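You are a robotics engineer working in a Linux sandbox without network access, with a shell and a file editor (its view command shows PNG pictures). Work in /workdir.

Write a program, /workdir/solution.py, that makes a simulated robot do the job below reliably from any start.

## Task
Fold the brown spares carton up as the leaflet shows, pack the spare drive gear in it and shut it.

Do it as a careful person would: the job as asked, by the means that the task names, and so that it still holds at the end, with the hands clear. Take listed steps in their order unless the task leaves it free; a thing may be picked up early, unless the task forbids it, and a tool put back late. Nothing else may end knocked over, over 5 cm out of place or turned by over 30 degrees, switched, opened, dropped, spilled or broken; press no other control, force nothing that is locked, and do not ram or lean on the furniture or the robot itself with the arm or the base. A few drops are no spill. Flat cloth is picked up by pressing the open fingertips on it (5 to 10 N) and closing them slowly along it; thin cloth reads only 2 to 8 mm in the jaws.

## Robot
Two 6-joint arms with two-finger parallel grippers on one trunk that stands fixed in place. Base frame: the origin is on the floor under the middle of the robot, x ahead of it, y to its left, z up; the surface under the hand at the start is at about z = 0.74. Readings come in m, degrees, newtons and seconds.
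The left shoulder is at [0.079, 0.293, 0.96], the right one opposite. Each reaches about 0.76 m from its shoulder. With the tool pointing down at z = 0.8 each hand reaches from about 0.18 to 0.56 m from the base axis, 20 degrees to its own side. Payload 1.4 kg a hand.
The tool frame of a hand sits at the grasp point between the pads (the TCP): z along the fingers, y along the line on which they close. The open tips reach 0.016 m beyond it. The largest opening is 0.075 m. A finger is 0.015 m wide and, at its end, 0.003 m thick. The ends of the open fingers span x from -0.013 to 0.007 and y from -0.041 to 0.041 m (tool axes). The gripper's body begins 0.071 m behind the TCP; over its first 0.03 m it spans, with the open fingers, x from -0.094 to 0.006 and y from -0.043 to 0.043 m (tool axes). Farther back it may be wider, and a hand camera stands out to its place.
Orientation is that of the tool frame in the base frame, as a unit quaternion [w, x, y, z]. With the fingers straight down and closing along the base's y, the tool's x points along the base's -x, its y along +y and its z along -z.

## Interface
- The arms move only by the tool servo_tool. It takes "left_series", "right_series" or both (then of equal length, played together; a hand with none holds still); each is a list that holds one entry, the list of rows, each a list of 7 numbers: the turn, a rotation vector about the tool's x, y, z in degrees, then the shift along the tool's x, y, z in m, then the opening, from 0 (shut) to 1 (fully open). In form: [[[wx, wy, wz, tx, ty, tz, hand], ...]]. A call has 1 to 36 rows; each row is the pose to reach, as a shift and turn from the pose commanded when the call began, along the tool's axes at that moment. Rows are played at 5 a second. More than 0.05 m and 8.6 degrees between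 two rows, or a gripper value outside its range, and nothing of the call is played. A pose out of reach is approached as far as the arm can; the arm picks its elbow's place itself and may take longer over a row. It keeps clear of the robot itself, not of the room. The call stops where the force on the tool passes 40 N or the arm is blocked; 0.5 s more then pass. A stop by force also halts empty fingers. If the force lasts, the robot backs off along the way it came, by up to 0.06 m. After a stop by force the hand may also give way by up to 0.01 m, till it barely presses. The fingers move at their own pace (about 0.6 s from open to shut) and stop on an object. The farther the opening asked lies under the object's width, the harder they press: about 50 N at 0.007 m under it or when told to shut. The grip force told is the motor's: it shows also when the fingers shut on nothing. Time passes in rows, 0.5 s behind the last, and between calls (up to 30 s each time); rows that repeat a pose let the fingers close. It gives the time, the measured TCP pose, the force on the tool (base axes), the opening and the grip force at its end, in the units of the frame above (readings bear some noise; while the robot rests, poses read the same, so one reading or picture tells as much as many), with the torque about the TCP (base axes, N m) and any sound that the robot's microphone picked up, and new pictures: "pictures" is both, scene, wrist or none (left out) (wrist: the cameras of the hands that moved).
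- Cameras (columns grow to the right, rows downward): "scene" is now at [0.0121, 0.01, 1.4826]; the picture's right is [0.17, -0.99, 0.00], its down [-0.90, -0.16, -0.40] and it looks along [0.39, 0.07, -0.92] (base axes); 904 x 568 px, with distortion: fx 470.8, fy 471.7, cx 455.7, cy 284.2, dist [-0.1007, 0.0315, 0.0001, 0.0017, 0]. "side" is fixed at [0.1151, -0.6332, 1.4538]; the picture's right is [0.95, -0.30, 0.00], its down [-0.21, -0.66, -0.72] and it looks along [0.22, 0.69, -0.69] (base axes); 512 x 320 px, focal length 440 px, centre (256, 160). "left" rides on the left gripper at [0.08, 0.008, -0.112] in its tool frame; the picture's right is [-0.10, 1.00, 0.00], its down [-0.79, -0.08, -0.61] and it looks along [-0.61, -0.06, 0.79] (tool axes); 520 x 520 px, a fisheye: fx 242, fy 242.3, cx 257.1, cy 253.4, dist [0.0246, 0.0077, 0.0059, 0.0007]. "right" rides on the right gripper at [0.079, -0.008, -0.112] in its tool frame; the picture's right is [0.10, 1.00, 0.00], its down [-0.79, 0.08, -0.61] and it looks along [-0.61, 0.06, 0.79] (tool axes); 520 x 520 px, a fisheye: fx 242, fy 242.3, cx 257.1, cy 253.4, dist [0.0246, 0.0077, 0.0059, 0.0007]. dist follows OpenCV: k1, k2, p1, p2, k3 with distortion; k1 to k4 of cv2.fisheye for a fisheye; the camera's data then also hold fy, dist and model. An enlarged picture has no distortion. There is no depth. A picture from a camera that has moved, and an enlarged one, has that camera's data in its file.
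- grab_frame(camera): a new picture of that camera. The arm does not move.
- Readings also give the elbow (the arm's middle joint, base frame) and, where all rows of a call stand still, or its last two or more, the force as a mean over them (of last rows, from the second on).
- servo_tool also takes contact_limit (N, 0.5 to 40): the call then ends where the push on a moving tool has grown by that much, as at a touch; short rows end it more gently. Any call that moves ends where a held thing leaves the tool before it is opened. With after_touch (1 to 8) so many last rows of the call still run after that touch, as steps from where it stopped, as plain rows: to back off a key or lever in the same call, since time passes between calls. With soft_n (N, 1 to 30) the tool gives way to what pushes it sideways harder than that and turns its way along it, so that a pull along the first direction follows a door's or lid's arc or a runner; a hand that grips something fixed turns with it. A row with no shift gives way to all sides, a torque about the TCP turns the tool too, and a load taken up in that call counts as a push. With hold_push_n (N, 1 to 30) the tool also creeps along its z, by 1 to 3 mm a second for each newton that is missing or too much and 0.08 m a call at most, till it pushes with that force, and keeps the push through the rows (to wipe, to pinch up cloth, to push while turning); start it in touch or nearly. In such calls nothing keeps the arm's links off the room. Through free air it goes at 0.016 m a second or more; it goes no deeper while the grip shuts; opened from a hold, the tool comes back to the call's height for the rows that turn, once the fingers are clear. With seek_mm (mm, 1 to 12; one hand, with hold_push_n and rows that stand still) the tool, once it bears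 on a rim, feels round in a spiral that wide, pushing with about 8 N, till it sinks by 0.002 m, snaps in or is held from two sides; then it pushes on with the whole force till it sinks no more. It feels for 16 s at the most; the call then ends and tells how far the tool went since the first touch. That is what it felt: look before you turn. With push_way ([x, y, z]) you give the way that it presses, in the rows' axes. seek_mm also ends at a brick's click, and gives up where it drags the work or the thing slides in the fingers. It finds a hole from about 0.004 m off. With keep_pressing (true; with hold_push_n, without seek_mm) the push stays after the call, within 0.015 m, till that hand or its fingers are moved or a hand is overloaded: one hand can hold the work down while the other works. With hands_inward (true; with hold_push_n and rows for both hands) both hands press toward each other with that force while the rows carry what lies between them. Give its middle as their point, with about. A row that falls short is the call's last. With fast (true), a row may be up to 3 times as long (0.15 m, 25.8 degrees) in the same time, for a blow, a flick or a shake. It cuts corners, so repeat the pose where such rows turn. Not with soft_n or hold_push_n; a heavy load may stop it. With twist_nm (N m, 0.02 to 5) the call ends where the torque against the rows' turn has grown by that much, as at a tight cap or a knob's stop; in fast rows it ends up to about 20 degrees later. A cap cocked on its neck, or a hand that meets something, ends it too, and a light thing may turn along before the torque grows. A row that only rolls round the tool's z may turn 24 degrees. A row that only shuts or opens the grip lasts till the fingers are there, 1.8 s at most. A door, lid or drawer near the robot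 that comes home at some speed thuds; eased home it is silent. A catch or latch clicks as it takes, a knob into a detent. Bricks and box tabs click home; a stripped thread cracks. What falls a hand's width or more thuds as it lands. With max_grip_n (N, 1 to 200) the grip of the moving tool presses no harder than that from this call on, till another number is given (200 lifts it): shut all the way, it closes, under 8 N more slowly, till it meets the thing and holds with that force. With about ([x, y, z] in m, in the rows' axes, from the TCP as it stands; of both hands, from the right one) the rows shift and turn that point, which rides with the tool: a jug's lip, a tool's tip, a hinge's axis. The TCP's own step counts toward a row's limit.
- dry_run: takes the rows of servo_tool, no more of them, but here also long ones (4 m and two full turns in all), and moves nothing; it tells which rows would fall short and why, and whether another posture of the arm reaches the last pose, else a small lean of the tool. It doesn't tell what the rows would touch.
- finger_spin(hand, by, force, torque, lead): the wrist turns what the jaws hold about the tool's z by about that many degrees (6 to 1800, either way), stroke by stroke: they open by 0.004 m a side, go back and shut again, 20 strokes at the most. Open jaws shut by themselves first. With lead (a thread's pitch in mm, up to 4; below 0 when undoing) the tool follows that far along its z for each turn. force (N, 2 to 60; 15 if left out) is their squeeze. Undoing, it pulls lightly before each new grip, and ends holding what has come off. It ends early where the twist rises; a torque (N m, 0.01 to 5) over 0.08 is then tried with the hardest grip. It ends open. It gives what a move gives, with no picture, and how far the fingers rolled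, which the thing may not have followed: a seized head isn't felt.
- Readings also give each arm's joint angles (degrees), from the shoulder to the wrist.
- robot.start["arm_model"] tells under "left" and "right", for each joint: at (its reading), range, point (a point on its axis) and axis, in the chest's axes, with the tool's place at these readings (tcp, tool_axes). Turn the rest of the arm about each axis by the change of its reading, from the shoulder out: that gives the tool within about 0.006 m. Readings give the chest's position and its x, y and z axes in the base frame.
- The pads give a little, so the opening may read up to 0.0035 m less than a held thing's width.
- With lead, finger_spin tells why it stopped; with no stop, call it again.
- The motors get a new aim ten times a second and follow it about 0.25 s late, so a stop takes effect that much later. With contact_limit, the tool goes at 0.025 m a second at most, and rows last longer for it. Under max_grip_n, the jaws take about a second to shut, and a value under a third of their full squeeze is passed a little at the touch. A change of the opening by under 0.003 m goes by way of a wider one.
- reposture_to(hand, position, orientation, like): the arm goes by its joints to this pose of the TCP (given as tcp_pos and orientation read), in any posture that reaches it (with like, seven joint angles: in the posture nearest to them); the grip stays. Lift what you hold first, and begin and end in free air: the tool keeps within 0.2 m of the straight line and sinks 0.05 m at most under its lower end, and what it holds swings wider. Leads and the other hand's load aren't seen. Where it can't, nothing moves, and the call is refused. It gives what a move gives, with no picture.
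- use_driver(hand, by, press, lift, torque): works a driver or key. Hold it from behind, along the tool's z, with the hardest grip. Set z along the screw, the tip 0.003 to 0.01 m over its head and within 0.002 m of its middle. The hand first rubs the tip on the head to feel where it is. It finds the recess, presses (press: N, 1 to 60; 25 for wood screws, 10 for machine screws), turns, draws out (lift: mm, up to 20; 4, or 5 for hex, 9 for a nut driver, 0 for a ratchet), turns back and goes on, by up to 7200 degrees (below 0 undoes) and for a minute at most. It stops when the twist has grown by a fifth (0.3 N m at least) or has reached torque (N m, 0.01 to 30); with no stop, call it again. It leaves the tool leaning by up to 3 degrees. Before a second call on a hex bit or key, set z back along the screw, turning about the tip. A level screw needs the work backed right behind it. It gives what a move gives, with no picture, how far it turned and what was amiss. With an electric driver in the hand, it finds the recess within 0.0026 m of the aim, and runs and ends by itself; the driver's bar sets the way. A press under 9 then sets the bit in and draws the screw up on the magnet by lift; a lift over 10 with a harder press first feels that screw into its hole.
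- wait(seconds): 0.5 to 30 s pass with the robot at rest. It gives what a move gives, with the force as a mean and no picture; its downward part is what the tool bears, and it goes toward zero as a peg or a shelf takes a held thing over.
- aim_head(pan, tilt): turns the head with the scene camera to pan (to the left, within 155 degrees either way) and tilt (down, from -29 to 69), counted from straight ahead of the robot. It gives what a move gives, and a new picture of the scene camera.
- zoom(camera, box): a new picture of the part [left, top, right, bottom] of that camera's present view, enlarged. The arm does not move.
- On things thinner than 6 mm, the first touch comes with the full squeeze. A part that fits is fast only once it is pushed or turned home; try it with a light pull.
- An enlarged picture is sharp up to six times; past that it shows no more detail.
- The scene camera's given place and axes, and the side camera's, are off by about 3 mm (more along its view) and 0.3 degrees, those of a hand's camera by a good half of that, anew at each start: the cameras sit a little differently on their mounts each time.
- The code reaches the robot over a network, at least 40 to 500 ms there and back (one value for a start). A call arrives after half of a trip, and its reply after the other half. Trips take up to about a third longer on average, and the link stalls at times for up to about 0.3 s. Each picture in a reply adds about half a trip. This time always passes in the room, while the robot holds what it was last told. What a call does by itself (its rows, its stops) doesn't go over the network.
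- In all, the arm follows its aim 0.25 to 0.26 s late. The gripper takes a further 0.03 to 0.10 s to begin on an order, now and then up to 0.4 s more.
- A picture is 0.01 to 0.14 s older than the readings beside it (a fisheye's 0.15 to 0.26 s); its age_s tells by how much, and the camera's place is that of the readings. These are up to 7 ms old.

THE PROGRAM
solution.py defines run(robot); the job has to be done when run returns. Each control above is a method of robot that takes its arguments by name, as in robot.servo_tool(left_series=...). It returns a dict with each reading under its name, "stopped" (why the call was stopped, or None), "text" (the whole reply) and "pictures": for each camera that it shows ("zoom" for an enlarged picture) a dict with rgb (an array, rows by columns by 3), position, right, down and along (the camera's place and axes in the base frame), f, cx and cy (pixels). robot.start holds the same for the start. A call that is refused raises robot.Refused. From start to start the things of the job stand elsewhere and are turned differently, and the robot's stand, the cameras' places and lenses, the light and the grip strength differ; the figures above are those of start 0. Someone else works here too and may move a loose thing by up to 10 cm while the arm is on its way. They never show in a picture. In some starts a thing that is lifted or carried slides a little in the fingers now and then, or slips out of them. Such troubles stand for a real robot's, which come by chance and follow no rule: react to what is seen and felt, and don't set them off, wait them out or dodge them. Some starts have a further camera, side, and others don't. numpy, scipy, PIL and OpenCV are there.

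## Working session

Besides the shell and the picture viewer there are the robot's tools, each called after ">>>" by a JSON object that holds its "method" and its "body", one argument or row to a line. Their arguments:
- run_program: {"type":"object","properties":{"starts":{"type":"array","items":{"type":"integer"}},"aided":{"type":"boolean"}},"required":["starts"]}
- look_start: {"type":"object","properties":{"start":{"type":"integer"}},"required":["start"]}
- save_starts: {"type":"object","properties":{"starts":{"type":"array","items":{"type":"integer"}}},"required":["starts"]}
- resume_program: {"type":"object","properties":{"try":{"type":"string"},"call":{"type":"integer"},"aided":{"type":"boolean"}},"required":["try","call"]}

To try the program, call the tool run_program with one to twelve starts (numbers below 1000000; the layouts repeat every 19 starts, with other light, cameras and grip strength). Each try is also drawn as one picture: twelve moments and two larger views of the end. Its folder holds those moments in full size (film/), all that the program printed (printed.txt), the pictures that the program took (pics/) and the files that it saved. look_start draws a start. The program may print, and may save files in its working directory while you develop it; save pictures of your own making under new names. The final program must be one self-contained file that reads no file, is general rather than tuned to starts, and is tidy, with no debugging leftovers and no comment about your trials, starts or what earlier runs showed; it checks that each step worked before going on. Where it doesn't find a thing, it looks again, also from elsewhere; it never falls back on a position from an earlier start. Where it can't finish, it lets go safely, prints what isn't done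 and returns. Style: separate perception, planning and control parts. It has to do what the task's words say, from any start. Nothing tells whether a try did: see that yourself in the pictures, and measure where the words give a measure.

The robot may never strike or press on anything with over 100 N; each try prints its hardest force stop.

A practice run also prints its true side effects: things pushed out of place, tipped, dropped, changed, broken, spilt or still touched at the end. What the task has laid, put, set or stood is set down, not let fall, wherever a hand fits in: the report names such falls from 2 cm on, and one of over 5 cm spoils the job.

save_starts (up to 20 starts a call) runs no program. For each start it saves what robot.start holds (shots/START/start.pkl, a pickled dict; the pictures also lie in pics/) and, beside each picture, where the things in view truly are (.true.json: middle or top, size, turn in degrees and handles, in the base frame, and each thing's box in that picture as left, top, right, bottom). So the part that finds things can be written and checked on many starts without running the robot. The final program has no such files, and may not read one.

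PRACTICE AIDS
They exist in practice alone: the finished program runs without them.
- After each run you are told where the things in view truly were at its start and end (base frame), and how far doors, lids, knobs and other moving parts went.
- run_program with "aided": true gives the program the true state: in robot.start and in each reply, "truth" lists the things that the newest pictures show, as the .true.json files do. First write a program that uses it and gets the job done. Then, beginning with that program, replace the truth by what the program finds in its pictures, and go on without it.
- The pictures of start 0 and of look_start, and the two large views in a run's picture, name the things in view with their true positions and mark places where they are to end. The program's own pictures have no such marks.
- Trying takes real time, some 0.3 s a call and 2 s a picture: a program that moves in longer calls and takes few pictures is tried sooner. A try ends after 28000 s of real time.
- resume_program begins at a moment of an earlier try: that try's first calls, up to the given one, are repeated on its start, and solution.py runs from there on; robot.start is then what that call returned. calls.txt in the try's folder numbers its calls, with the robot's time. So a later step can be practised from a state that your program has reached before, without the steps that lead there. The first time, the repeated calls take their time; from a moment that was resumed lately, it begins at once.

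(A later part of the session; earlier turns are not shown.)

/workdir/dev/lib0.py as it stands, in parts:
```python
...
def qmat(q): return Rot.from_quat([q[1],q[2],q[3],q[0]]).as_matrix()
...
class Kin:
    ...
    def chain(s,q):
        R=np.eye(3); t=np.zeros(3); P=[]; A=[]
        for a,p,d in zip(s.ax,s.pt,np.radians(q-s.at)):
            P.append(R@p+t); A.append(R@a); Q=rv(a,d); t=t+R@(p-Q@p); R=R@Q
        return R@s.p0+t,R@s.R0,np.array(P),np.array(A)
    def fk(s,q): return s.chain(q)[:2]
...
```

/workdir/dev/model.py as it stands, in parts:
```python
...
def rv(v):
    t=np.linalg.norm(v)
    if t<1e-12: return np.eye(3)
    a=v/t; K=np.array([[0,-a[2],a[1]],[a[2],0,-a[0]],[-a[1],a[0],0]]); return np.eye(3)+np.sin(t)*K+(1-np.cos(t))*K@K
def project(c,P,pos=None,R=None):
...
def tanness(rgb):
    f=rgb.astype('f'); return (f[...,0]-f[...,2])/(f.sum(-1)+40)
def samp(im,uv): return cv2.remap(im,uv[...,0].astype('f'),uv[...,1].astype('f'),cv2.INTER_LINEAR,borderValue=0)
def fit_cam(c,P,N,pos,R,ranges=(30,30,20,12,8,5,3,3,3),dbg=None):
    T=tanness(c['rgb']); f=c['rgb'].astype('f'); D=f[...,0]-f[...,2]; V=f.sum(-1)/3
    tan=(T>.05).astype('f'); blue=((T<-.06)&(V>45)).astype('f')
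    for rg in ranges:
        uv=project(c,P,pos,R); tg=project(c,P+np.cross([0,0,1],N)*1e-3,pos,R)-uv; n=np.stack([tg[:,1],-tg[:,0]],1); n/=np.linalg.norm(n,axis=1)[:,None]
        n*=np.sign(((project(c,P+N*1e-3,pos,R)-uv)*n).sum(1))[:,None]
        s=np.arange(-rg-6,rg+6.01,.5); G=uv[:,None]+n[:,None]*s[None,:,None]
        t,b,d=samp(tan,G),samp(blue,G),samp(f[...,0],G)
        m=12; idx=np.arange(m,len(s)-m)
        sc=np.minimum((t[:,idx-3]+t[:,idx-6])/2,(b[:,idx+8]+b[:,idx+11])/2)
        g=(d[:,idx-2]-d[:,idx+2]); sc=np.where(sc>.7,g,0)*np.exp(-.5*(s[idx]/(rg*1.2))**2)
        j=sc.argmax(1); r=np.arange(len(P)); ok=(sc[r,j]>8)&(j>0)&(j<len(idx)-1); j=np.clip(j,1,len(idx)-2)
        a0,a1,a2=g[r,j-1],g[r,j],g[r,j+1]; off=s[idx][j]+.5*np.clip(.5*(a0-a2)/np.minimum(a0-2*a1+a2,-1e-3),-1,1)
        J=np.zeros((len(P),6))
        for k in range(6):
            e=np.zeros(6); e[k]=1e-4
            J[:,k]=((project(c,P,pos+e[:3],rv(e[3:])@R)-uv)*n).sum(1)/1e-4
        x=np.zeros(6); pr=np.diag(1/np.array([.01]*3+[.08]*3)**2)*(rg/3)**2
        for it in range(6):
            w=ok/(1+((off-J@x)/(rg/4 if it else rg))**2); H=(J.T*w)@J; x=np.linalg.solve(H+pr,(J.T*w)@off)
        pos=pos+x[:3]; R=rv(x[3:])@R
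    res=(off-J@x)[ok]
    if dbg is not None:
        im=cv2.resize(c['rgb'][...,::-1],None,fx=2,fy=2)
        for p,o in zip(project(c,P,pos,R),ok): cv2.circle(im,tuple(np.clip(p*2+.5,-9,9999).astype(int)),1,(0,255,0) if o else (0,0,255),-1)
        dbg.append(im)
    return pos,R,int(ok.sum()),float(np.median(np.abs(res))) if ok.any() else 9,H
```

```bash
cd /workdir; python - <<'EOF'
import re
s=open('dev/model.py').read()
s=s.replace("f=rgb.astype('f'); return (f[...,0]-f[...,2])/(f.sum(-1)+40)","f=rgb.astype('f')+4; return np.log(f[...,0]/f[...,2])")
s=s.replace("tan=(T>.05).astype('f'); blue=((T<-.06)&(V>45)).astype('f')","tan=(T>.2).astype('f'); blue=((T<-.02)&(V>55)).astype('f')")
open('dev/model.py','w').write(s)
EOF
python dev/an2.py | grep -E "^8 right|scene"
cat > dev/an4.py <<'EOF'
import sys,pickle; sys.path.insert(0,'dev')
from model import *; import lib0
from scipy.optimize import least_squares
np.set_printoptions(precision=2,suppress=True,linewidth=200)
F=pickle.load(open('dev/fits.pkl','rb'))
def true_pose(K,q,x,tcp,Rt,mode):
    # x: 6 joint offsets deg, 3 cam trans mm, 3 cam rot deg, 3 sag, 6 base
    p,R,P,A=K.chain(q); dq=x[:6].copy()
    g=np.array([0,0,-1.]); M=[(0.8,(P[1]+P[2])/2,1),(1.2,(P[2]+P[3])/2,2),(.5,P[3],2),(.5,P[4],3),(.8,p-R[:,2]*.11-R[:,0]*.03,5)]
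    tau=np.array([sum(np.cross(c-P[j],m*9.81*g)@A[j] for m,c,l in M if l>=j) for j in range(6)])
    dq[1:6]+=x[12:17]*tau[1:6]
    dq+=x[17:23]*(q-np.array([15,10,125,40,70,0]))/57.3
    p1,R1=K.fk(q+dq); D=R1@R.T
    return tcp+p1-p,D@Rt,tau
for mode,name in enumerate(['offsets+cam','+sag','+gain','sag+gain']):
  print('==',name)
  for s in(13,8,17):
    st,data=pickle.load(open(f'runs/016_start{s}/data.pkl','rb')); t=[t for t in st['truth'] if t['name']=='brown spares carton'][0]; o=np.array([*t['centre'][:2],.74])
    K={h:lib0.Kin(st,h) for h in('left','right')}
    sig=np.r_[[5]*6,[2]*3,[.3]*3,[1 if mode in(1,3) else 1e-4]*5,[2 if mode>1 else 1e-4]*6]
    def errs(x):
        E={}
        Rz=rv(np.radians([0,0,x[-1]])); 
        for k,h in enumerate(K):
            y=x[k*23:k*23+23]; E[h]=[]
            for i in range(17):
                pos,R,n,e,H,p0,R0,tcp,Rt,q=F[s,h,i]; pos=o+Rz@(pos-o)+np.r_[x[-3:-1],0]/1e3; R=Rz@R
                p1,R1,tau=true_pose(K[h],q,y,tcp,Rt,mode)
                pc=p1+R1@(Rt.T@(p0-tcp)+y[6:9]/1e3); Rc=R1@rv(np.radians(y[9:12]))@Rt.T@R0
                w=Rot.from_matrix(R@Rc.T).as_rotvec(); tt=pos+R@Rc.T@(p1-pc)
                E[h].append(np.r_[(tt-p1)*1e3,np.degrees(w)])
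        return E
    def f(x):
        E=errs(x); return np.r_[np.concatenate([(np.array(E[h])/[.6,.6,.6,.2,.2,.2]).ravel() for h in K]),x[:46]/np.r_[sig,sig],x[-3:]/[.5,.5,.4]]
    r=least_squares(f,np.zeros(49),x_scale=np.r_[sig,sig,.5,.5,.4],max_nfev=8); E=errs(r.x)
    for k,h in enumerate(K):
        y=r.x[k*23:k*23+23]; print(s,h,'off',y[:6],'cam',y[6:12],'sag',y[12:17] if mode in(1,3) else '','gain',y[17:] if mode>1 else '','rms',np.sqrt((np.array(E[h])**2).mean(0)))
EOF
time python dev/an4.py
```

```text
13 scene [-5.1 -2.5 -8.2] [ 0.1 -0.8  0.4] 181 0.15410955403022172
8 scene [ -9.9 -10.6  -1.3] [-0.2 -0.5  0.5] 211 0.1377241177488816
8 right 0 dcam [ 2.3 -3.7 -2.4] dtcp [ 1.  -6.1 -3.4] rot [-3.   0.5  2.5] 219 0.19 q [36.1 24.7 80.7 74.2 90.2 35.9]
8 right 1 dcam [ 3.   2.3 -1.5] dtcp [ 0.8  1.4 -1.9] rot [-1.   1.3  2.6] 152 0.14 q [ -1.1  24.6 111.4  53.1  71.8  52. ]
8 right 2 dcam [5.  2.7 0.9] dtcp [ 0.5  4.2 -2.1] rot [-1.2  1.2  2.4] 173 0.11 q [ -7.4   8.2 132.1  41.5  55.6  -1. ]
8 right 3 dcam [5.2 1.9 2.4] dtcp [-0.6 -0.  -1. ] rot [-1.7  1.3  2.1] 151 0.15 q [ -0.1   6.  128.5  48.   57.9 -88.1]
8 right 4 dcam [5.  3.  1.6] dtcp [-1.8  0.8 -1.9] rot [-1.7  1.5  2.4] 152 0.18 q [  0.3   5.4 129.2  47.9  58.2 -87.8]
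8 right 5 dcam [5.6 2.3 2.5] dtcp [-0.6  0.2 -0.9] rot [-1.7  1.4  2.2] 152 0.14 q [  0.    5.3 129.3  47.7  57.9 -88.2]
8 right 6 dcam [5.1 0.1 4.1] dtcp [-0.9  0.1 -0.5] rot [-1.9  1.4  2.4] 175 0.12 q [  2.9   9.5 122.9  43.9  63.6 -33.1]
8 right 7 dcam [7.3 2.6 3. ] dtcp [ 1.4 -2.   1.1] rot [-1.7  1.2  2.5] 163 0.16 q [  9.6   5.4 125.7  60.4  71.7 -95.5]
8 right 8 dcam [ 5.5  0.8 -1.1] dtcp [ 1.9 -6.5 -6.7] rot [-3.7  0.6  1.6] 209 0.17 q [ 32.6 -21.5 153.8  24.   85.8 -89.5]
8 right 9 dcam [3.5 0.4 1.1] dtcp [ 0.9 -1.3 -0.2] rot [-2.   1.1  2.7] 173 0.19 q [ 15.4  28.4 100.5  58.1  80.5  28. ]
8 right 10 dcam [4.1 0.5 1.1] dtcp [ 1.3 -1.4 -0.2] rot [-2.   1.2  2.6] 172 0.16 q [ 15.5  28.8 100.6  58.   80.5  28.5]
8 right 11 dcam [4.1 0.1 1.1] dtcp [ 1.4 -1.7 -0.2] rot [-2.   1.1  2.5] 176 0.15 q [ 15.4  28.1 100.9  57.9  80.2  28.1]
8 right 12 dcam [ 1.3  3.1 -3.8] dtcp [-0.9  2.8 -5.1] rot [-1.5  1.8  2.2] 136 0.17 q [ -4.9   4.4 136.7  27.1  74.6  55.6]
8 right 13 dcam [ 3.7 -0.5  2.1] dtcp [-0.2 -2.  -1. ] rot [-2.3  1.5  2.2] 195 0.16 q [ 14.6  19.6 109.1  48.9  83.4  10.1]
8 right 14 dcam [6.  1.8 3.1] dtcp [ 0.5  1.6 -0. ] rot [-1.5  1.4  2.6] 154 0.18 q [  3.9  20.7 113.5  49.5  74.  -16.5]
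8 right 15 dcam [4.1 1.  0.8] dtcp [-0.3  1.7 -3.5] rot [-1.9  1.7  2.2] 179 0.11 q [  0.6  -2.8 142.6  29.2  70.3   2.5]
8 right 16 dcam [ 4.8 -1.7  2.9] dtcp [ 0.3 -3.6 -2.5] rot [-3.   1.7  1.9] 171 0.14 q [ 21.1   7.1 132.1  24.7  91.4 -11.5]
17 scene [-9.3 -2.3 -7.2] [ 0.3 -0.6 -0.3] 241 0.12899183084170238
== offsets+cam
13 left off [-0.14  1.78 -1.74  3.9   2.21  0.5 ] cam [ 0.92  0.21  3.5  -0.21 -0.05 -0.01] sag  gain  rms [1.31 1.12 1.16 0.19 0.21 0.23]
13 right off [ 0.52  0.43 -0.71  1.88 -0.11 -2.22] cam [ 1.41  1.3   0.97  0.03 -0.2  -0.06] sag  gain  rms [1.25 1.   1.19 0.2  0.19 0.12]
8 left off [-0.44  0.2   0.27 -0.01 -1.04  6.04] cam [ 2.19  0.25 -3.85 -0.2  -0.06 -0.03] sag  gain  rms [0.63 0.73 0.72 0.16 0.24 0.22]
8 right off [ 0.06  0.31 -0.75  2.55  1.72 -1.64] cam [-0.27  1.95  3.2  -0.09  0.08 -0.1 ] sag  gain  rms [1.32 1.23 1.12 0.24 0.2  0.14]
17 left off [ 0.99  0.19 -0.01 -0.3   1.92 -1.38] cam [-1.92 -0.52  1.23 -0.21 -0.04  0.03] sag  gain  rms [0.94 0.67 0.96 0.24 0.17 0.21]
17 right off [ 0.95 -0.59  0.5  -1.01  0.25 -2.32] cam [ 0.83 -1.84 -3.44  0.04 -0.08  0.05] sag  gain  rms [0.95 0.83 0.92 0.29 0.21 0.14]
== +sag
13 left off [-0.05  3.18 -2.66  3.86  2.44  0.64] cam [ 0.88  0.6   3.47 -0.25 -0.23 -0.04] sag [-0.13  0.08  0.35 -1.5   0.88] gain  rms [1.09 1.16 0.77 0.17 0.26 0.23]
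13 right off [ 0.43  0.98 -3.44  2.08  0.13 -2.39] cam [ 1.63  0.9   1.66  0.06 -0.21 -0.04] sag [-0.04  0.41  0.8  -1.58 -0.13] gain  rms [0.82 0.81 0.92 0.14 0.2  0.14]
8 left off [-0.65 -0.21  0.18  0.04 -1.05  6.08] cam [ 2.1   0.35 -2.78 -0.19 -0.04 -0.04] sag [0.03 0.01 0.46 0.16 0.2 ] gain  rms [0.56 0.71 0.7  0.18 0.21 0.22]
8 right off [ 0.18  1.12 -2.72  2.84  1.98 -1.8 ] cam [-0.07  1.7   4.37  0.    0.07 -0.08] sag [-0.06  0.22  1.09 -2.22  0.06] gain  rms [0.85 0.99 0.98 0.17 0.19 0.15]
17 left off [ 1.11  0.75 -1.29 -0.38  2.04 -1.34] cam [-2.09 -0.12  1.04 -0.25 -0.13  0.  ] sag [-0.05  0.21  0.24 -0.73  0.65] gain  rms [0.75 0.66 0.88 0.17 0.18 0.21]
17 right off [ 0.9  -1.62  0.1  -0.75  0.42 -2.3 ] cam [ 1.13 -2.12 -1.69 -0.02 -0.13  0.08] sag [ 0.11  0.04  1.32 -0.82 -0.25] gain  rms [0.63 0.89 0.52 0.2  0.14 0.15]
== +gain
13 left off [-0.    2.77 -2.61  4.    2.13  0.17] cam [ 0.45  0.11  2.45 -0.27 -0.17 -0.02] sag  gain [-1.57 -1.37  0.19  0.09  0.37  0.21] rms [1.03 0.89 0.85 0.19 0.29 0.26]
13 right off [ 0.31  0.92 -1.12  1.81 -0.2  -2.16] cam [ 1.26  1.47  0.1   0.11 -0.08 -0.07] sag  gain [-0.44 -1.49 -0.61 -0.86  0.91 -0.01] rms [0.95 0.87 0.96 0.16 0.2  0.16]
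8 left off [-0.91 -0.13  0.29  0.24 -1.02  6.02] cam [ 2.18  0.28 -2.53 -0.15 -0.03 -0.03] sag  gain [ 0.23  0.45  0.09 -0.4  -0.09 -0.1 ] rms [0.65 0.66 0.68 0.2  0.18 0.21]
8 right off [ 0.28  1.26 -1.75  2.69  1.6  -1.78] cam [-0.1   2.23  2.51  0.04  0.2  -0.11] sag  gain [-0.93 -1.57 -0.33 -0.71  0.93 -0.05] rms [0.9  0.89 1.07 0.18 0.21 0.22]
17 left off [ 1.13  0.69 -0.28 -0.43  1.91 -1.43] cam [-1.97 -0.45  0.17 -0.24 -0.1   0.02] sag  gain [-0.27 -1.06 -0.2  -0.02  0.42  0.04] rms [0.83 0.6  0.91 0.16 0.17 0.22]
17 right off [ 0.82 -0.77  0.39 -0.67  0.28 -2.32] cam [ 0.88 -1.68 -2.47 -0.05 -0.04  0.06] sag  gain [ 0.08  0.02 -0.5  -1.28  0.66 -0.09] rms [0.97 0.72 0.64 0.21 0.19 0.13]
== sag+gain
13 left off [ 0.08  3.6  -4.65  4.16  2.3   0.35] cam [ 0.11  0.53  2.43 -0.27 -0.24 -0.04] sag [-0.13  0.39 -0.63 -1.02  0.27] gain [-1.64 -0.06  0.43 -0.25 -0.13  0.22] rms [0.99 0.89 0.8  0.18 0.25 0.26]
13 right off [ 0.36 -0.2  -4.67  2.23 -0.17 -2.27] cam [ 2.01  0.67  1.43  0.03 -0.07 -0.04] sag [ 0.17  0.59 -0.09  0.52 -0.79] gain [-0.5  -1.45  0.42 -0.42  0.91 -0.02] rms [0.72 0.8  0.81 0.12 0.17 0.17]
8 left off [-0.9  -0.2  -0.88  0.37 -1.01  6.12] cam [ 2.02  0.58 -2.17 -0.15 -0.01 -0.05] sag [-0.01  0.22 -0.27  0.08 -0.12] gain [ 0.23  0.84  0.34 -0.49 -0.13 -0.09] rms [0.53 0.65 0.68 0.2  0.17 0.21]
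8 right off [ 0.35  0.37 -4.95  3.08  1.67 -1.84] cam [ 0.58  1.41  4.02 -0.02  0.19 -0.08] sag [ 0.12  0.53  0.09  0.09 -1.13] gain [-0.92 -1.21  0.68 -0.17  0.79 -0.06] rms [0.76 0.84 0.92 0.15 0.17 0.21]
17 left off [ 1.16 -0.34 -0.47 -0.53  1.94 -1.39] cam [-2.11 -0.23  0.68 -0.26 -0.11  0.01] sag [ 0.12  0.05  0.64 -0.14  0.63] gain [-0.24 -1.51  0.06  0.46  0.26  0.06] rms [0.71 0.65 0.87 0.16 0.17 0.21]
17 right off [ 0.89 -2.7   0.89 -0.85  0.31 -2.27] cam [ 1.16 -2.06 -1.82 -0.07 -0.03  0.07] sag [ 0.26 -0.1   1.44  0.08 -0.26] gain [ 0.21 -1.39 -0.15 -0.06  0.63 -0.09] rms [0.65 0.87 0.51 0.18 0.13 0.13]
real	1m35.894s
user	1m42.689s
sys	0m0.163s
```

```bash
cd /workdir; cat > dev/an5.py <<'EOF'
import sys,pickle; sys.path.insert(0,'dev')
from model import *; import lib0
np.set_printoptions(precision=2,suppress=True,linewidth=200)
ims=[]
for s in range(19):
    st=pickle.load(open(f'shots/{s}/start.pkl','rb')); line=''; row=[]
    for h in('left','right'):
        c=st['pictures'][h]; R=lib0.qmat(st[h+'_orientation']); p=np.array(st[h+'_tcp_pos'])
        line+=f"{R.T@(c['position']-p)*1e3} {R.T@c['along']*100} f {c['f']:.1f} {c['cx']:.1f} {c['cy']:.1f} w {st[h+'_width']} | "
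        for f in(-1,1):
            uv=project(c,p+R@np.array([.0065,f*.039,.0155])); M=np.array([[6,0,90-6*uv[0]],[0,6,60-6*uv[1]]])
            im=cv2.warpAffine(c['rgb'][...,::-1],M,(180,180),flags=cv2.INTER_CUBIC); cv2.circle(im,(90,60),2,(0,0,255),-1); row.append(im)
    print(s,line); ims.append(np.hstack(row))
ims.append(ims[0]*0)
cv2.imwrite('pics/m.png',np.hstack([np.vstack(ims[:6]),np.vstack(ims[6:12])]))
EOF
python dev/an5.py
```

```text
0 [  79.28    8.06 -112.24] [-60.9   -6.04  79.09] f 242.0 257.1 253.4 w 0.075 | [  79.92   -7.52 -112.32] [-61.06   5.81  78.98] f 242.0 257.1 253.4 w 0.075 | 
1 [  79.02    7.47 -113.04] [-60.85  -5.93  79.13] f 242.0 257.1 253.4 w 0.0751 | [  77.88   -8.13 -112.31] [-60.95   6.01  79.06] f 242.0 257.1 253.4 w 0.0751 | 
2 [  78.79    7.59 -112.73] [-61.02  -5.94  79.01] f 242.0 257.1 253.4 w 0.0749 | [  78.76   -6.79 -112.69] [-60.92   6.06  79.07] f 242.0 257.1 253.4 w 0.0749 | 
3 [  78.89    7.25 -113.  ] [-60.99  -5.98  79.02] f 242.0 257.1 253.4 w 0.0751 | [  77.91   -7.24 -112.19] [-61.     5.81  79.03] f 242.0 257.1 253.4 w 0.0751 | 
4 [  79.24    7.78 -112.77] [-61.08  -5.82  78.97] f 242.0 257.1 253.4 w 0.0749 | [  79.84   -7.67 -112.63] [-60.87   6.08  79.1 ] f 242.0 257.1 253.4 w 0.0749 | 
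5 [  79.05    7.48 -112.98] [-60.75  -5.91  79.21] f 242.0 257.1 253.4 w 0.075 | [  78.72   -8.29 -112.33] [-60.82   5.85  79.15] f 242.0 257.1 253.4 w 0.075 | 
6 [  79.14    7.52 -112.79] [-61.01  -5.87  79.01] f 242.0 257.1 253.4 w 0.075 | [  78.24   -8.29 -112.28] [-60.93   6.05  79.06] f 242.0 257.1 253.4 w 0.075 | 
7 [  78.65    7.82 -112.9 ] [-60.93  -6.07  79.06] f 242.0 257.1 253.4 w 0.075 | [  78.49   -6.77 -112.3 ] [-60.99   5.64  79.04] f 242.0 257.1 253.4 w 0.075 | 
8 [  78.89    7.46 -112.74] [-60.84  -5.94  79.14] f 242.0 257.1 253.4 w 0.0749 | [  78.26   -7.76 -112.39] [-61.01   5.95  79.01] f 242.0 257.1 253.4 w 0.0749 | 
9 [  78.75    7.94 -112.99] [-61.    -6.07  79.01] f 242.0 257.1 253.4 w 0.075 | [  79.49   -7.49 -112.49] [-61.     5.95  79.02] f 242.0 257.1 253.4 w 0.075 | 
10 [  78.84    7.56 -112.89] [-61.05  -5.96  78.98] f 242.0 257.1 253.4 w 0.0749 | [  79.14   -6.59 -112.27] [-61.06   5.86  78.97] f 242.0 257.1 253.4 w 0.0749 | 
11 [  78.9     7.62 -112.52] [-61.04  -6.11  78.96] f 242.0 257.1 253.4 w 0.075 | [  78.19   -6.97 -112.2 ] [-60.92   5.74  79.09] f 242.0 257.1 253.4 w 0.075 | 
12 [  78.77    7.79 -112.95] [-60.89  -6.09  79.1 ] f 242.0 257.1 253.4 w 0.075 | [  79.41   -7.08 -112.28] [-60.97   5.77  79.06] f 242.0 257.1 253.4 w 0.075 | 
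13 [  79.34    7.44 -112.78] [-60.95  -6.03  79.06] f 242.0 257.1 253.4 w 0.075 | [  77.87   -8.09 -112.75] [-60.94   5.86  79.07] f 242.0 257.1 253.4 w 0.075 | 
14 [  78.97    8.17 -112.71] [-61.07  -5.87  78.97] f 242.0 257.1 253.4 w 0.075 | [  79.91   -8.16 -112.34] [-61.09   6.08  78.95] f 242.0 257.1 253.4 w 0.075 | 
15 [  78.98    8.26 -112.74] [-60.84  -5.71  79.16] f 242.0 257.1 253.4 w 0.075 | [  79.97   -8.02 -112.2 ] [-60.87   6.1   79.11] f 242.0 257.1 253.4 w 0.075 | 
16 [  79.46    7.46 -112.9 ] [-61.05  -5.82  78.98] f 242.0 257.1 253.4 w 0.075 | [  78.52   -8.59 -112.34] [-61.02   5.92  78.99] f 242.0 257.1 253.4 w 0.075 | 
17 [  79.32    7.27 -112.55] [-61.    -5.87  79.02] f 242.0 257.1 253.4 w 0.0749 | [  79.79   -8.57 -112.61] [-60.93   5.78  79.08] f 242.0 257.1 253.4 w 0.0749 | 
18 [  78.64    7.87 -113.26] [-60.77  -6.03  79.19] f 242.0 257.1 253.4 w 0.0749 | [  79.41   -6.39 -112.53] [-60.82   6.    79.14] f 242.0 257.1 253.4 w 0.0749 | 
```

View /workdir/pics/m.png

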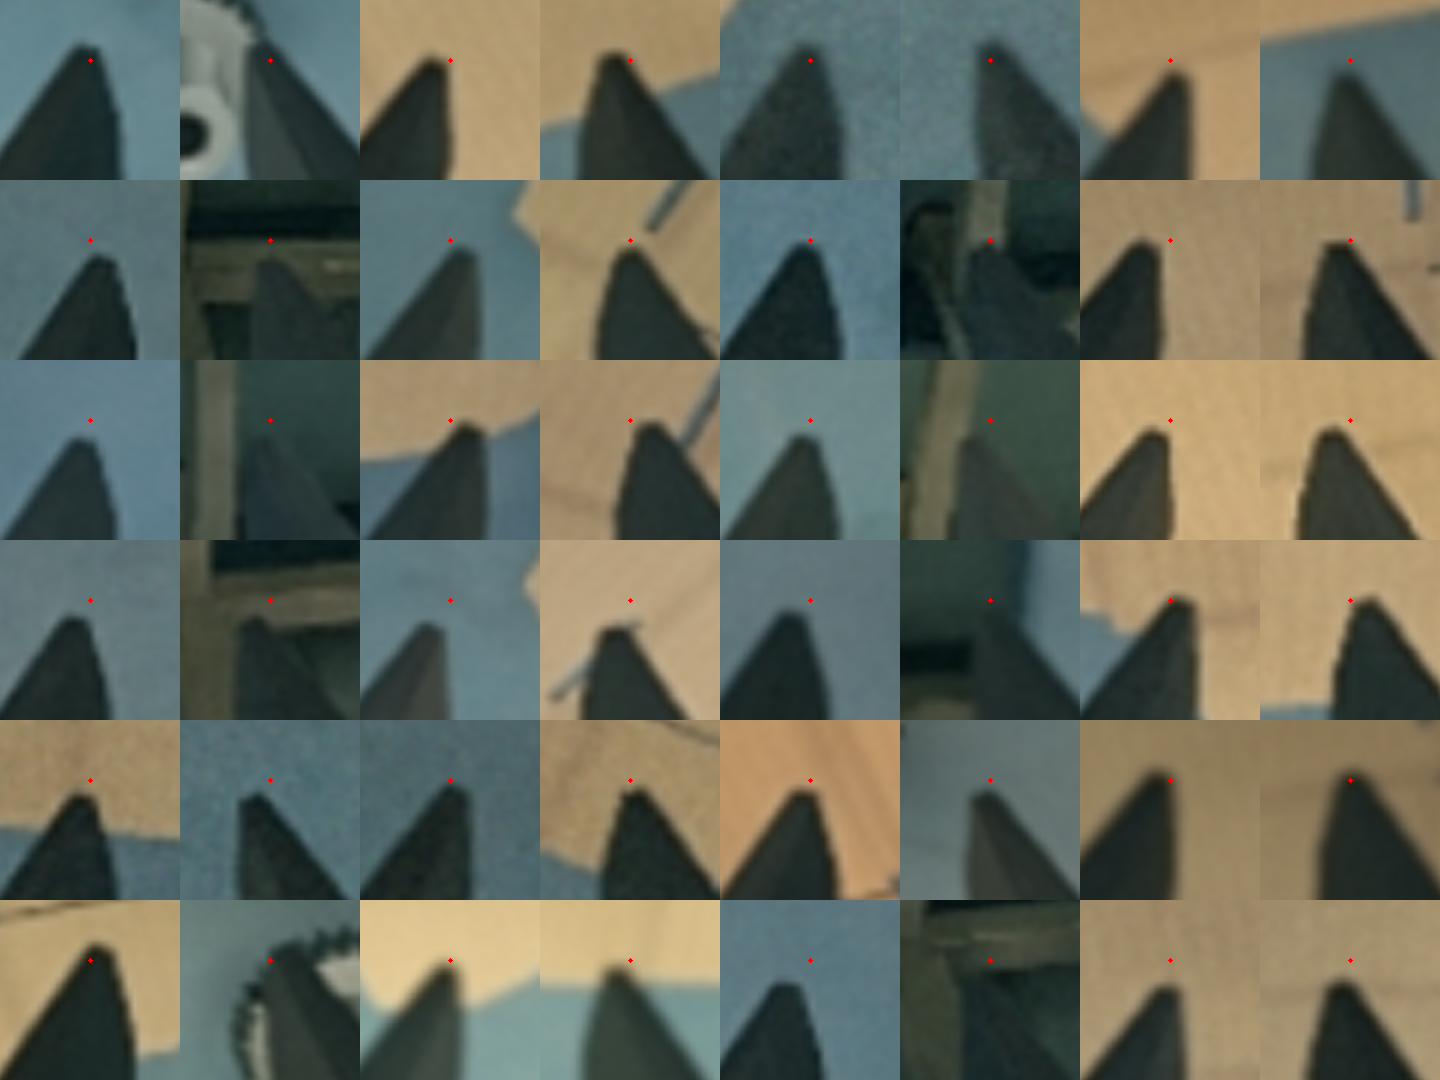

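View /workdir/pics/leaf.png

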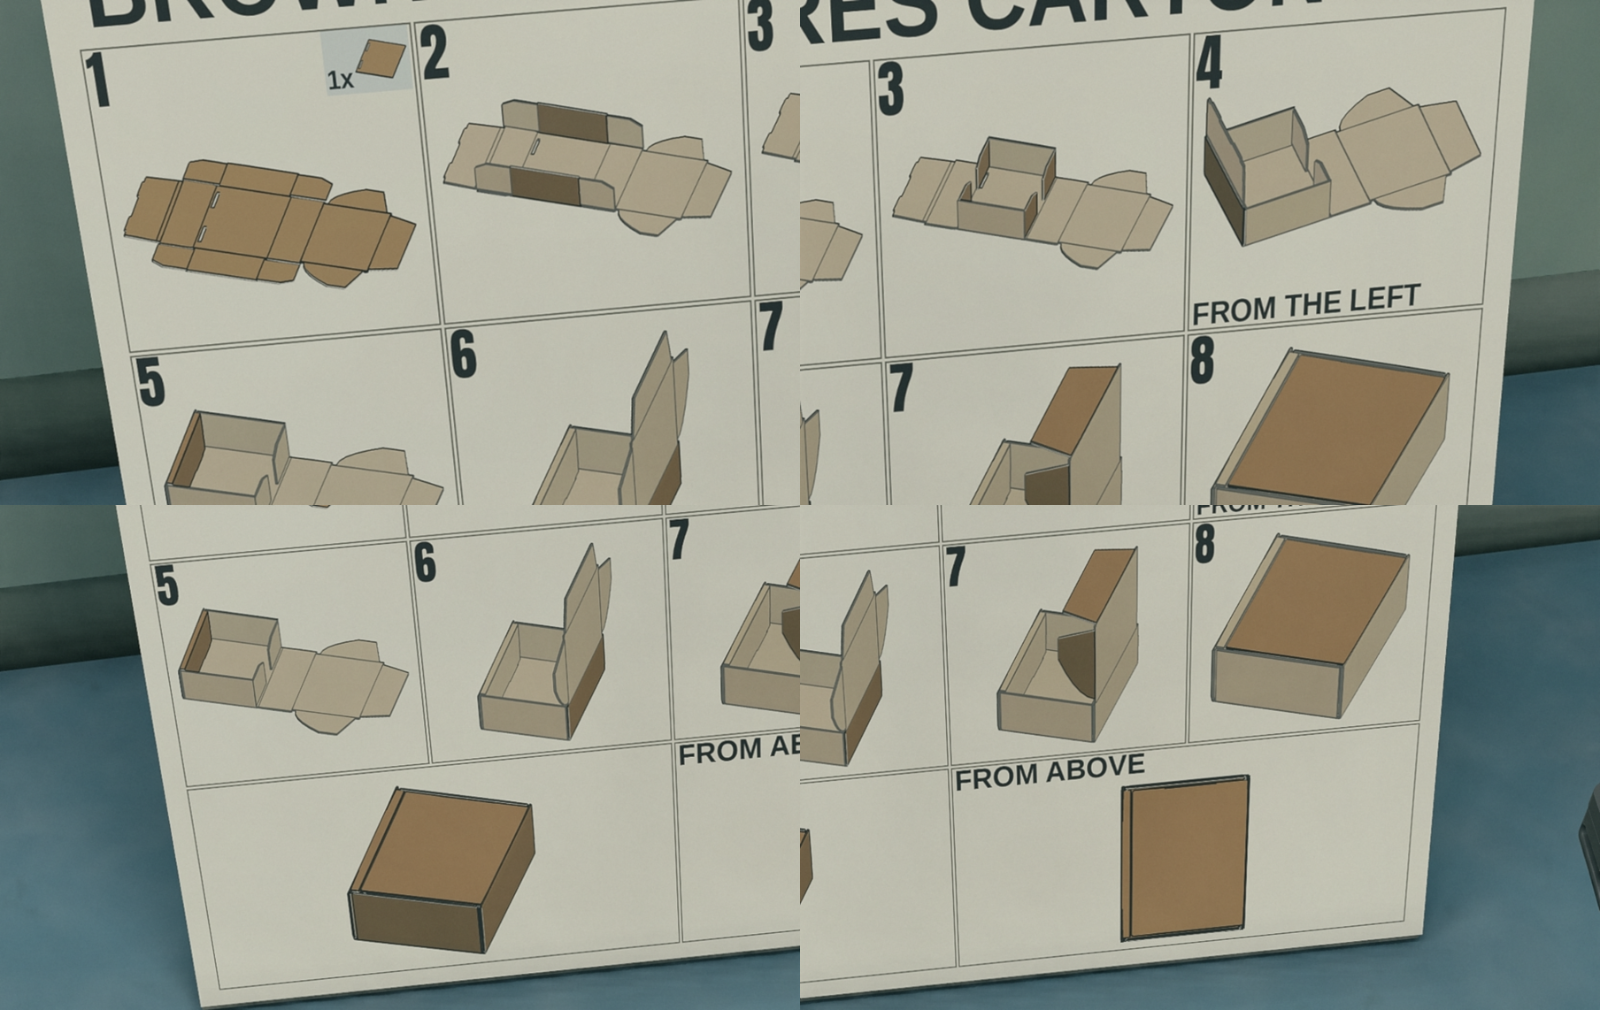

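```bash
cd /workdir; python - <<'EOF'
import sys,pickle; sys.path.insert(0,'dev')
import numpy as np, lib0
np.set_printoptions(precision=2,suppress=True,linewidth=200)
st,data=pickle.load(open('runs/016_start13/data.pkl','rb'))
for r in [st]+data[:6]:
    line=''
    for h in('left','right'):
        c=r['pictures'][h]; R=lib0.qmat(r[h+'_orientation']); p=np.array(r[h+'_tcp_pos']); K=lib0.Kin(st,h); p1,R1=K.fk(np.array(r[h+'_joint angles'])[[0,1,3,4,5,6]])
        line+=f"{R.T@(c['position']-p)*1e3} {R.T@c['along']*100} fk-read {(p1-p)*1e3} | "
    print(line)
print(st['arm_model']['left']); print(st.keys()); print({k:v for k,v in data[0]['pictures']['left'].items() if k!='rgb'})
EOF
```

```text
[  79.34    7.44 -112.78] [-60.95  -6.03  79.06] fk-read [-0.31 -0.21 -0.41] | [  77.87   -8.09 -112.75] [-60.94   5.86  79.07] fk-read [-0.03  0.27  0.26] | 
[  78.85    8.01 -112.6 ] [-60.94  -5.7   79.08] fk-read [ 0.43  0.29 -0.08] | [  77.94   -7.02 -112.83] [-60.99   6.05  79.01] fk-read [0.38 0.29 0.15] | 
[  78.84    7.6  -112.91] [-61.02  -5.91  79.  ] fk-read [ 0.6   0.31 -0.11] | [  77.8    -7.72 -112.63] [-60.9    5.84  79.1 ] fk-read [ 0.24  0.39 -0.05] | 
[  79.07    7.06 -112.5 ] [-61.08  -5.92  78.96] fk-read [ 0.27  0.18 -0.25] | [  79.21   -8.74 -112.82] [-60.75   6.11  79.2 ] fk-read [-0.05  0.14 -0.2 ] | 
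[  79.13    7.61 -112.7 ] [-60.97  -6.03  79.03] fk-read [-0.06  0.02 -0.17] | [  79.07   -8.89 -113.09] [-60.66   6.08  79.27] fk-read [0.29 0.17 0.25] | 
[  79.28    7.21 -112.93] [-61.    -6.01  79.02] fk-read [0.23 0.05 0.1 ] | [  79.33   -9.01 -112.6 ] [-60.87   6.08  79.11] fk-read [ 0.41  0.52 -0.07] | 
[  79.52    7.62 -112.8 ] [-60.88  -6.19  79.08] fk-read [ 0.34 -0.07  0.21] | [  78.25   -8.61 -112.63] [-60.7    5.89  79.25] fk-read [-0.09 -0.02 -0.37] | 
{'at': [25.96, 6.86, 0.0, 95.16, 77.7, 90.12, 25.83], 'range': [[-148.0, 173.0], [-88.0, 118.0], [0.0, 0.0], [2.0, 175.0], [-88.0, 88.0], [2.0, 178.0], [-118.0, 118.0]], 'point': [[0.06, 0.3, -0.0409], [0.078, 0.2912, 0.0], [0.078, 0.2912, 0.0], [0.1063, 0.2774, 0.2621], [0.333, 0.167, 0.2698], [0.3689, 0.1496, 0.196], [0.3335, 0.1669, 0.1605]], 'axis': [[0.0, 0.0, -1.0], [0.4378, 0.8991, 0.0], [0.0, 0.0, 0.0], [0.4378, 0.8991, 0.0], [0.4378, 0.8991, 0.0], [0.8991, -0.4378, 0.0048], [-0.0053, 0.0002, 1.0]], 'slides': [False, False, False, False, False, False, False], 'tcp': [0.2902, 0.167, 0.0292], 'tool_axes': [[-1.0, 0.0023, -0.0053], [0.0023, 1.0, -0.0002], [0.0053, -0.0002, -1.0]]}
dict_keys(['stopped', 'text', 'clock', 'left_tcp_pos', 'left_orientation', 'left_force', 'left_ft_torque', 'left_width', 'left_grasp_force', 'left_joint angles', 'left_elbow', 'right_tcp_pos', 'right_orientation', 'right_force', 'right_ft_torque', 'right_width', 'right_grasp_force', 'right_joint angles', 'right_elbow', 'chest position', 'chest axes', 'head pan, tilt', 'truth', 'pictures', 'arm_model'])
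{'position': array([0.34, 0.25, 0.94]), 'right': array([ 0.79, -0.54,  0.3 ]), 'down': array([-0.58, -0.48,  0.66]), 'along': array([-0.21, -0.69, -0.69]), 'f': 242.0, 'cx': 257.1, 'cy': 253.4, 'fy': 242.3, 'dist': array([0.02, 0.01, 0.01, 0.  ]), 'model': 'fisheye', 'age_s': 0.172}
```

```bash
cd /workdir; python - <<'EOF'
import json,glob
for s in range(19):
    T={t['name']:t for t in json.load(open(glob.glob(f'shots/{s}/pics/*scene*.true.json')[0]))['things']}
    c=T.get('brown spares carton'); g=T.get('spare drive gear')
    if g is None:
        for f in glob.glob(f'shots/{s}/pics/*.true.json'):
            for t in json.load(open(f))['things']:
                if t['name']=='spare drive gear': g=t
    print(s,c['centre'],c['size'],c['yaw'],g and (g['centre'],g['size']),[k for k in T if 'carton' not in k and 'gear' not in k])
EOF
cat runs/015_start13/calls.txt | head -20; python - <<'EOF'
import pickle
st=pickle.load(open('/workdir/shots/3/start.pkl','rb')); print(st['text'][:1500]); print(st['chest position'],st['head pan, tilt'])
EOF
```

```text
0 [0.26, -0.002, 0.741] [0.153, 0.123, 0.003] -152.0 ([0.468, 0.241, 0.759], [0.059, 0.059, 0.038]) []
1 [0.362, -0.127, 0.741] [0.153, 0.123, 0.003] 160.0 ([0.391, 0.116, 0.759], [0.059, 0.059, 0.038]) []
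2 [0.419, -0.18, 0.741] [0.153, 0.123, 0.003] 171.0 ([0.409, 0.095, 0.759], [0.059, 0.059, 0.038]) []
3 [0.375, -0.249, 0.741] [0.153, 0.123, 0.003] 142.0 ([0.483, -0.01, 0.759], [0.059, 0.059, 0.038]) []
4 [0.289, -0.092, 0.741] [0.153, 0.123, 0.003] 165.0 ([0.236, 0.158, 0.759], [0.059, 0.059, 0.038]) []
5 [0.3, -0.204, 0.741] [0.153, 0.123, 0.003] -176.0 ([0.413, 0.106, 0.759], [0.059, 0.059, 0.038]) []
6 [0.318, -0.17, 0.741] [0.153, 0.123, 0.003] -164.0 ([0.334, 0.087, 0.759], [0.059, 0.059, 0.038]) []
7 [0.403, -0.136, 0.741] [0.153, 0.123, 0.003] -160.0 ([0.515, 0.094, 0.759], [0.059, 0.059, 0.038]) []
8 [0.36, -0.005, 0.741] [0.153, 0.123, 0.003] -156.0 ([0.487, 0.202, 0.759], [0.059, 0.059, 0.038]) []
9 [0.338, -0.097, 0.741] [0.153, 0.123, 0.003] -171.0 ([0.392, 0.14, 0.759], [0.059, 0.059, 0.038]) []
10 [0.405, -0.114, 0.741] [0.153, 0.123, 0.003] -167.0 ([0.387, 0.143, 0.759], [0.059, 0.059, 0.038]) []
11 [0.333, -0.169, 0.741] [0.153, 0.123, 0.003] -174.0 ([0.332, 0.069, 0.759], [0.059, 0.059, 0.038]) []
12 [0.431, -0.055, 0.741] [0.153, 0.123, 0.003] 166.0 ([0.366, 0.231, 0.759], [0.059, 0.059, 0.038]) []
13 [0.319, -0.048, 0.741] [0.153, 0.123, 0.003] -177.0 ([0.301, 0.349, 0.759], [0.059, 0.059, 0.038]) []
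14 [0.383, -0.09, 0.741] [0.153, 0.123, 0.003] -141.0 ([0.518, 0.102, 0.759], [0.059, 0.059, 0.038]) []
15 [0.251, -0.08, 0.741] [0.153, 0.123, 0.003] 161.0 ([0.507, 0.183, 0.759], [0.059, 0.059, 0.038]) []
16 [0.395, -0.248, 0.741] [0.153, 0.123, 0.003] 28.0 ([0.25, 0.044, 0.759], [0.059, 0.059, 0.038]) []
17 [0.334, -0.105, 0.741] [0.153, 0.123, 0.003] -175.0 ([0.37, 0.158, 0.759], [0.059, 0.059, 0.038]) []
18 [0.304, -0.043, 0.741] [0.153, 0.123, 0.003] 147.0 ([0.536, 0.06, 0.759], [0.059, 0.059, 0.038]) []
1 1.6 s servo_tool
2 4.7 s servo_tool
3 6.0 s servo_tool
4 7.0 s servo_tool
5 8.2 s servo_tool
6 9.2 s servo_tool
7 10.3 s servo_tool
8 11.5 s servo_tool
9 12.8 s servo_tool
10 13.2 s grab_frame
11 16.9 s servo_tool
12 18.4 s servo_tool
13 19.5 s servo_tool
14 20.6 s servo_tool
15 21.7 s servo_tool
16 22.8 s servo_tool
17 23.9 s servo_tool
18 25.0 s servo_tool
19 27.3 s servo_tool
20 28.8 s servo_tool
clock: 0.0
left_tcp_pos: [0.3119, 0.3625, 0.9506]
left_orientation: [-0.001, -0.003, 1.0, 0.003]
left_force: [0.3, 0.5, -1.3]
left_ft_torque: [0.0, -0.01, -0.01]
left_width: 0.0751
left_grasp_force: 0.0
left_joint angles: [-11.7, 7.0, 0.0, 103.9, 69.1, 90.4, -11.4]
left_elbow: [0.1109, 0.3109, 1.222]
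right_tcp_pos: [0.2989, -0.3347, 0.9868]
right_orientation: [0.001, -0.002, 1.0, 0.002]
right_force: [0.2, 0.1, -1.2]
right_ft_torque: [0.03, 0.0, -0.01]
right_width: 0.0751
right_grasp_force: 0.1
right_joint angles: [-7.1, 2.7, 0.0, 100.3, 76.9, 89.8, -7.3]
right_elbow: [0.0922, -0.3041, 1.2241]
chest position: [-0.0002, -0.0001, 0.96]
chest axes: [[1.0, 0.0, 0.0], [0.0, 1.0, 0.0], [0.0, 0.0, 1.0]]
head pan, tilt: [-9.6, 62.7]
[-0.0002, -0.0001, 0.96] [-9.6, 62.7]
```

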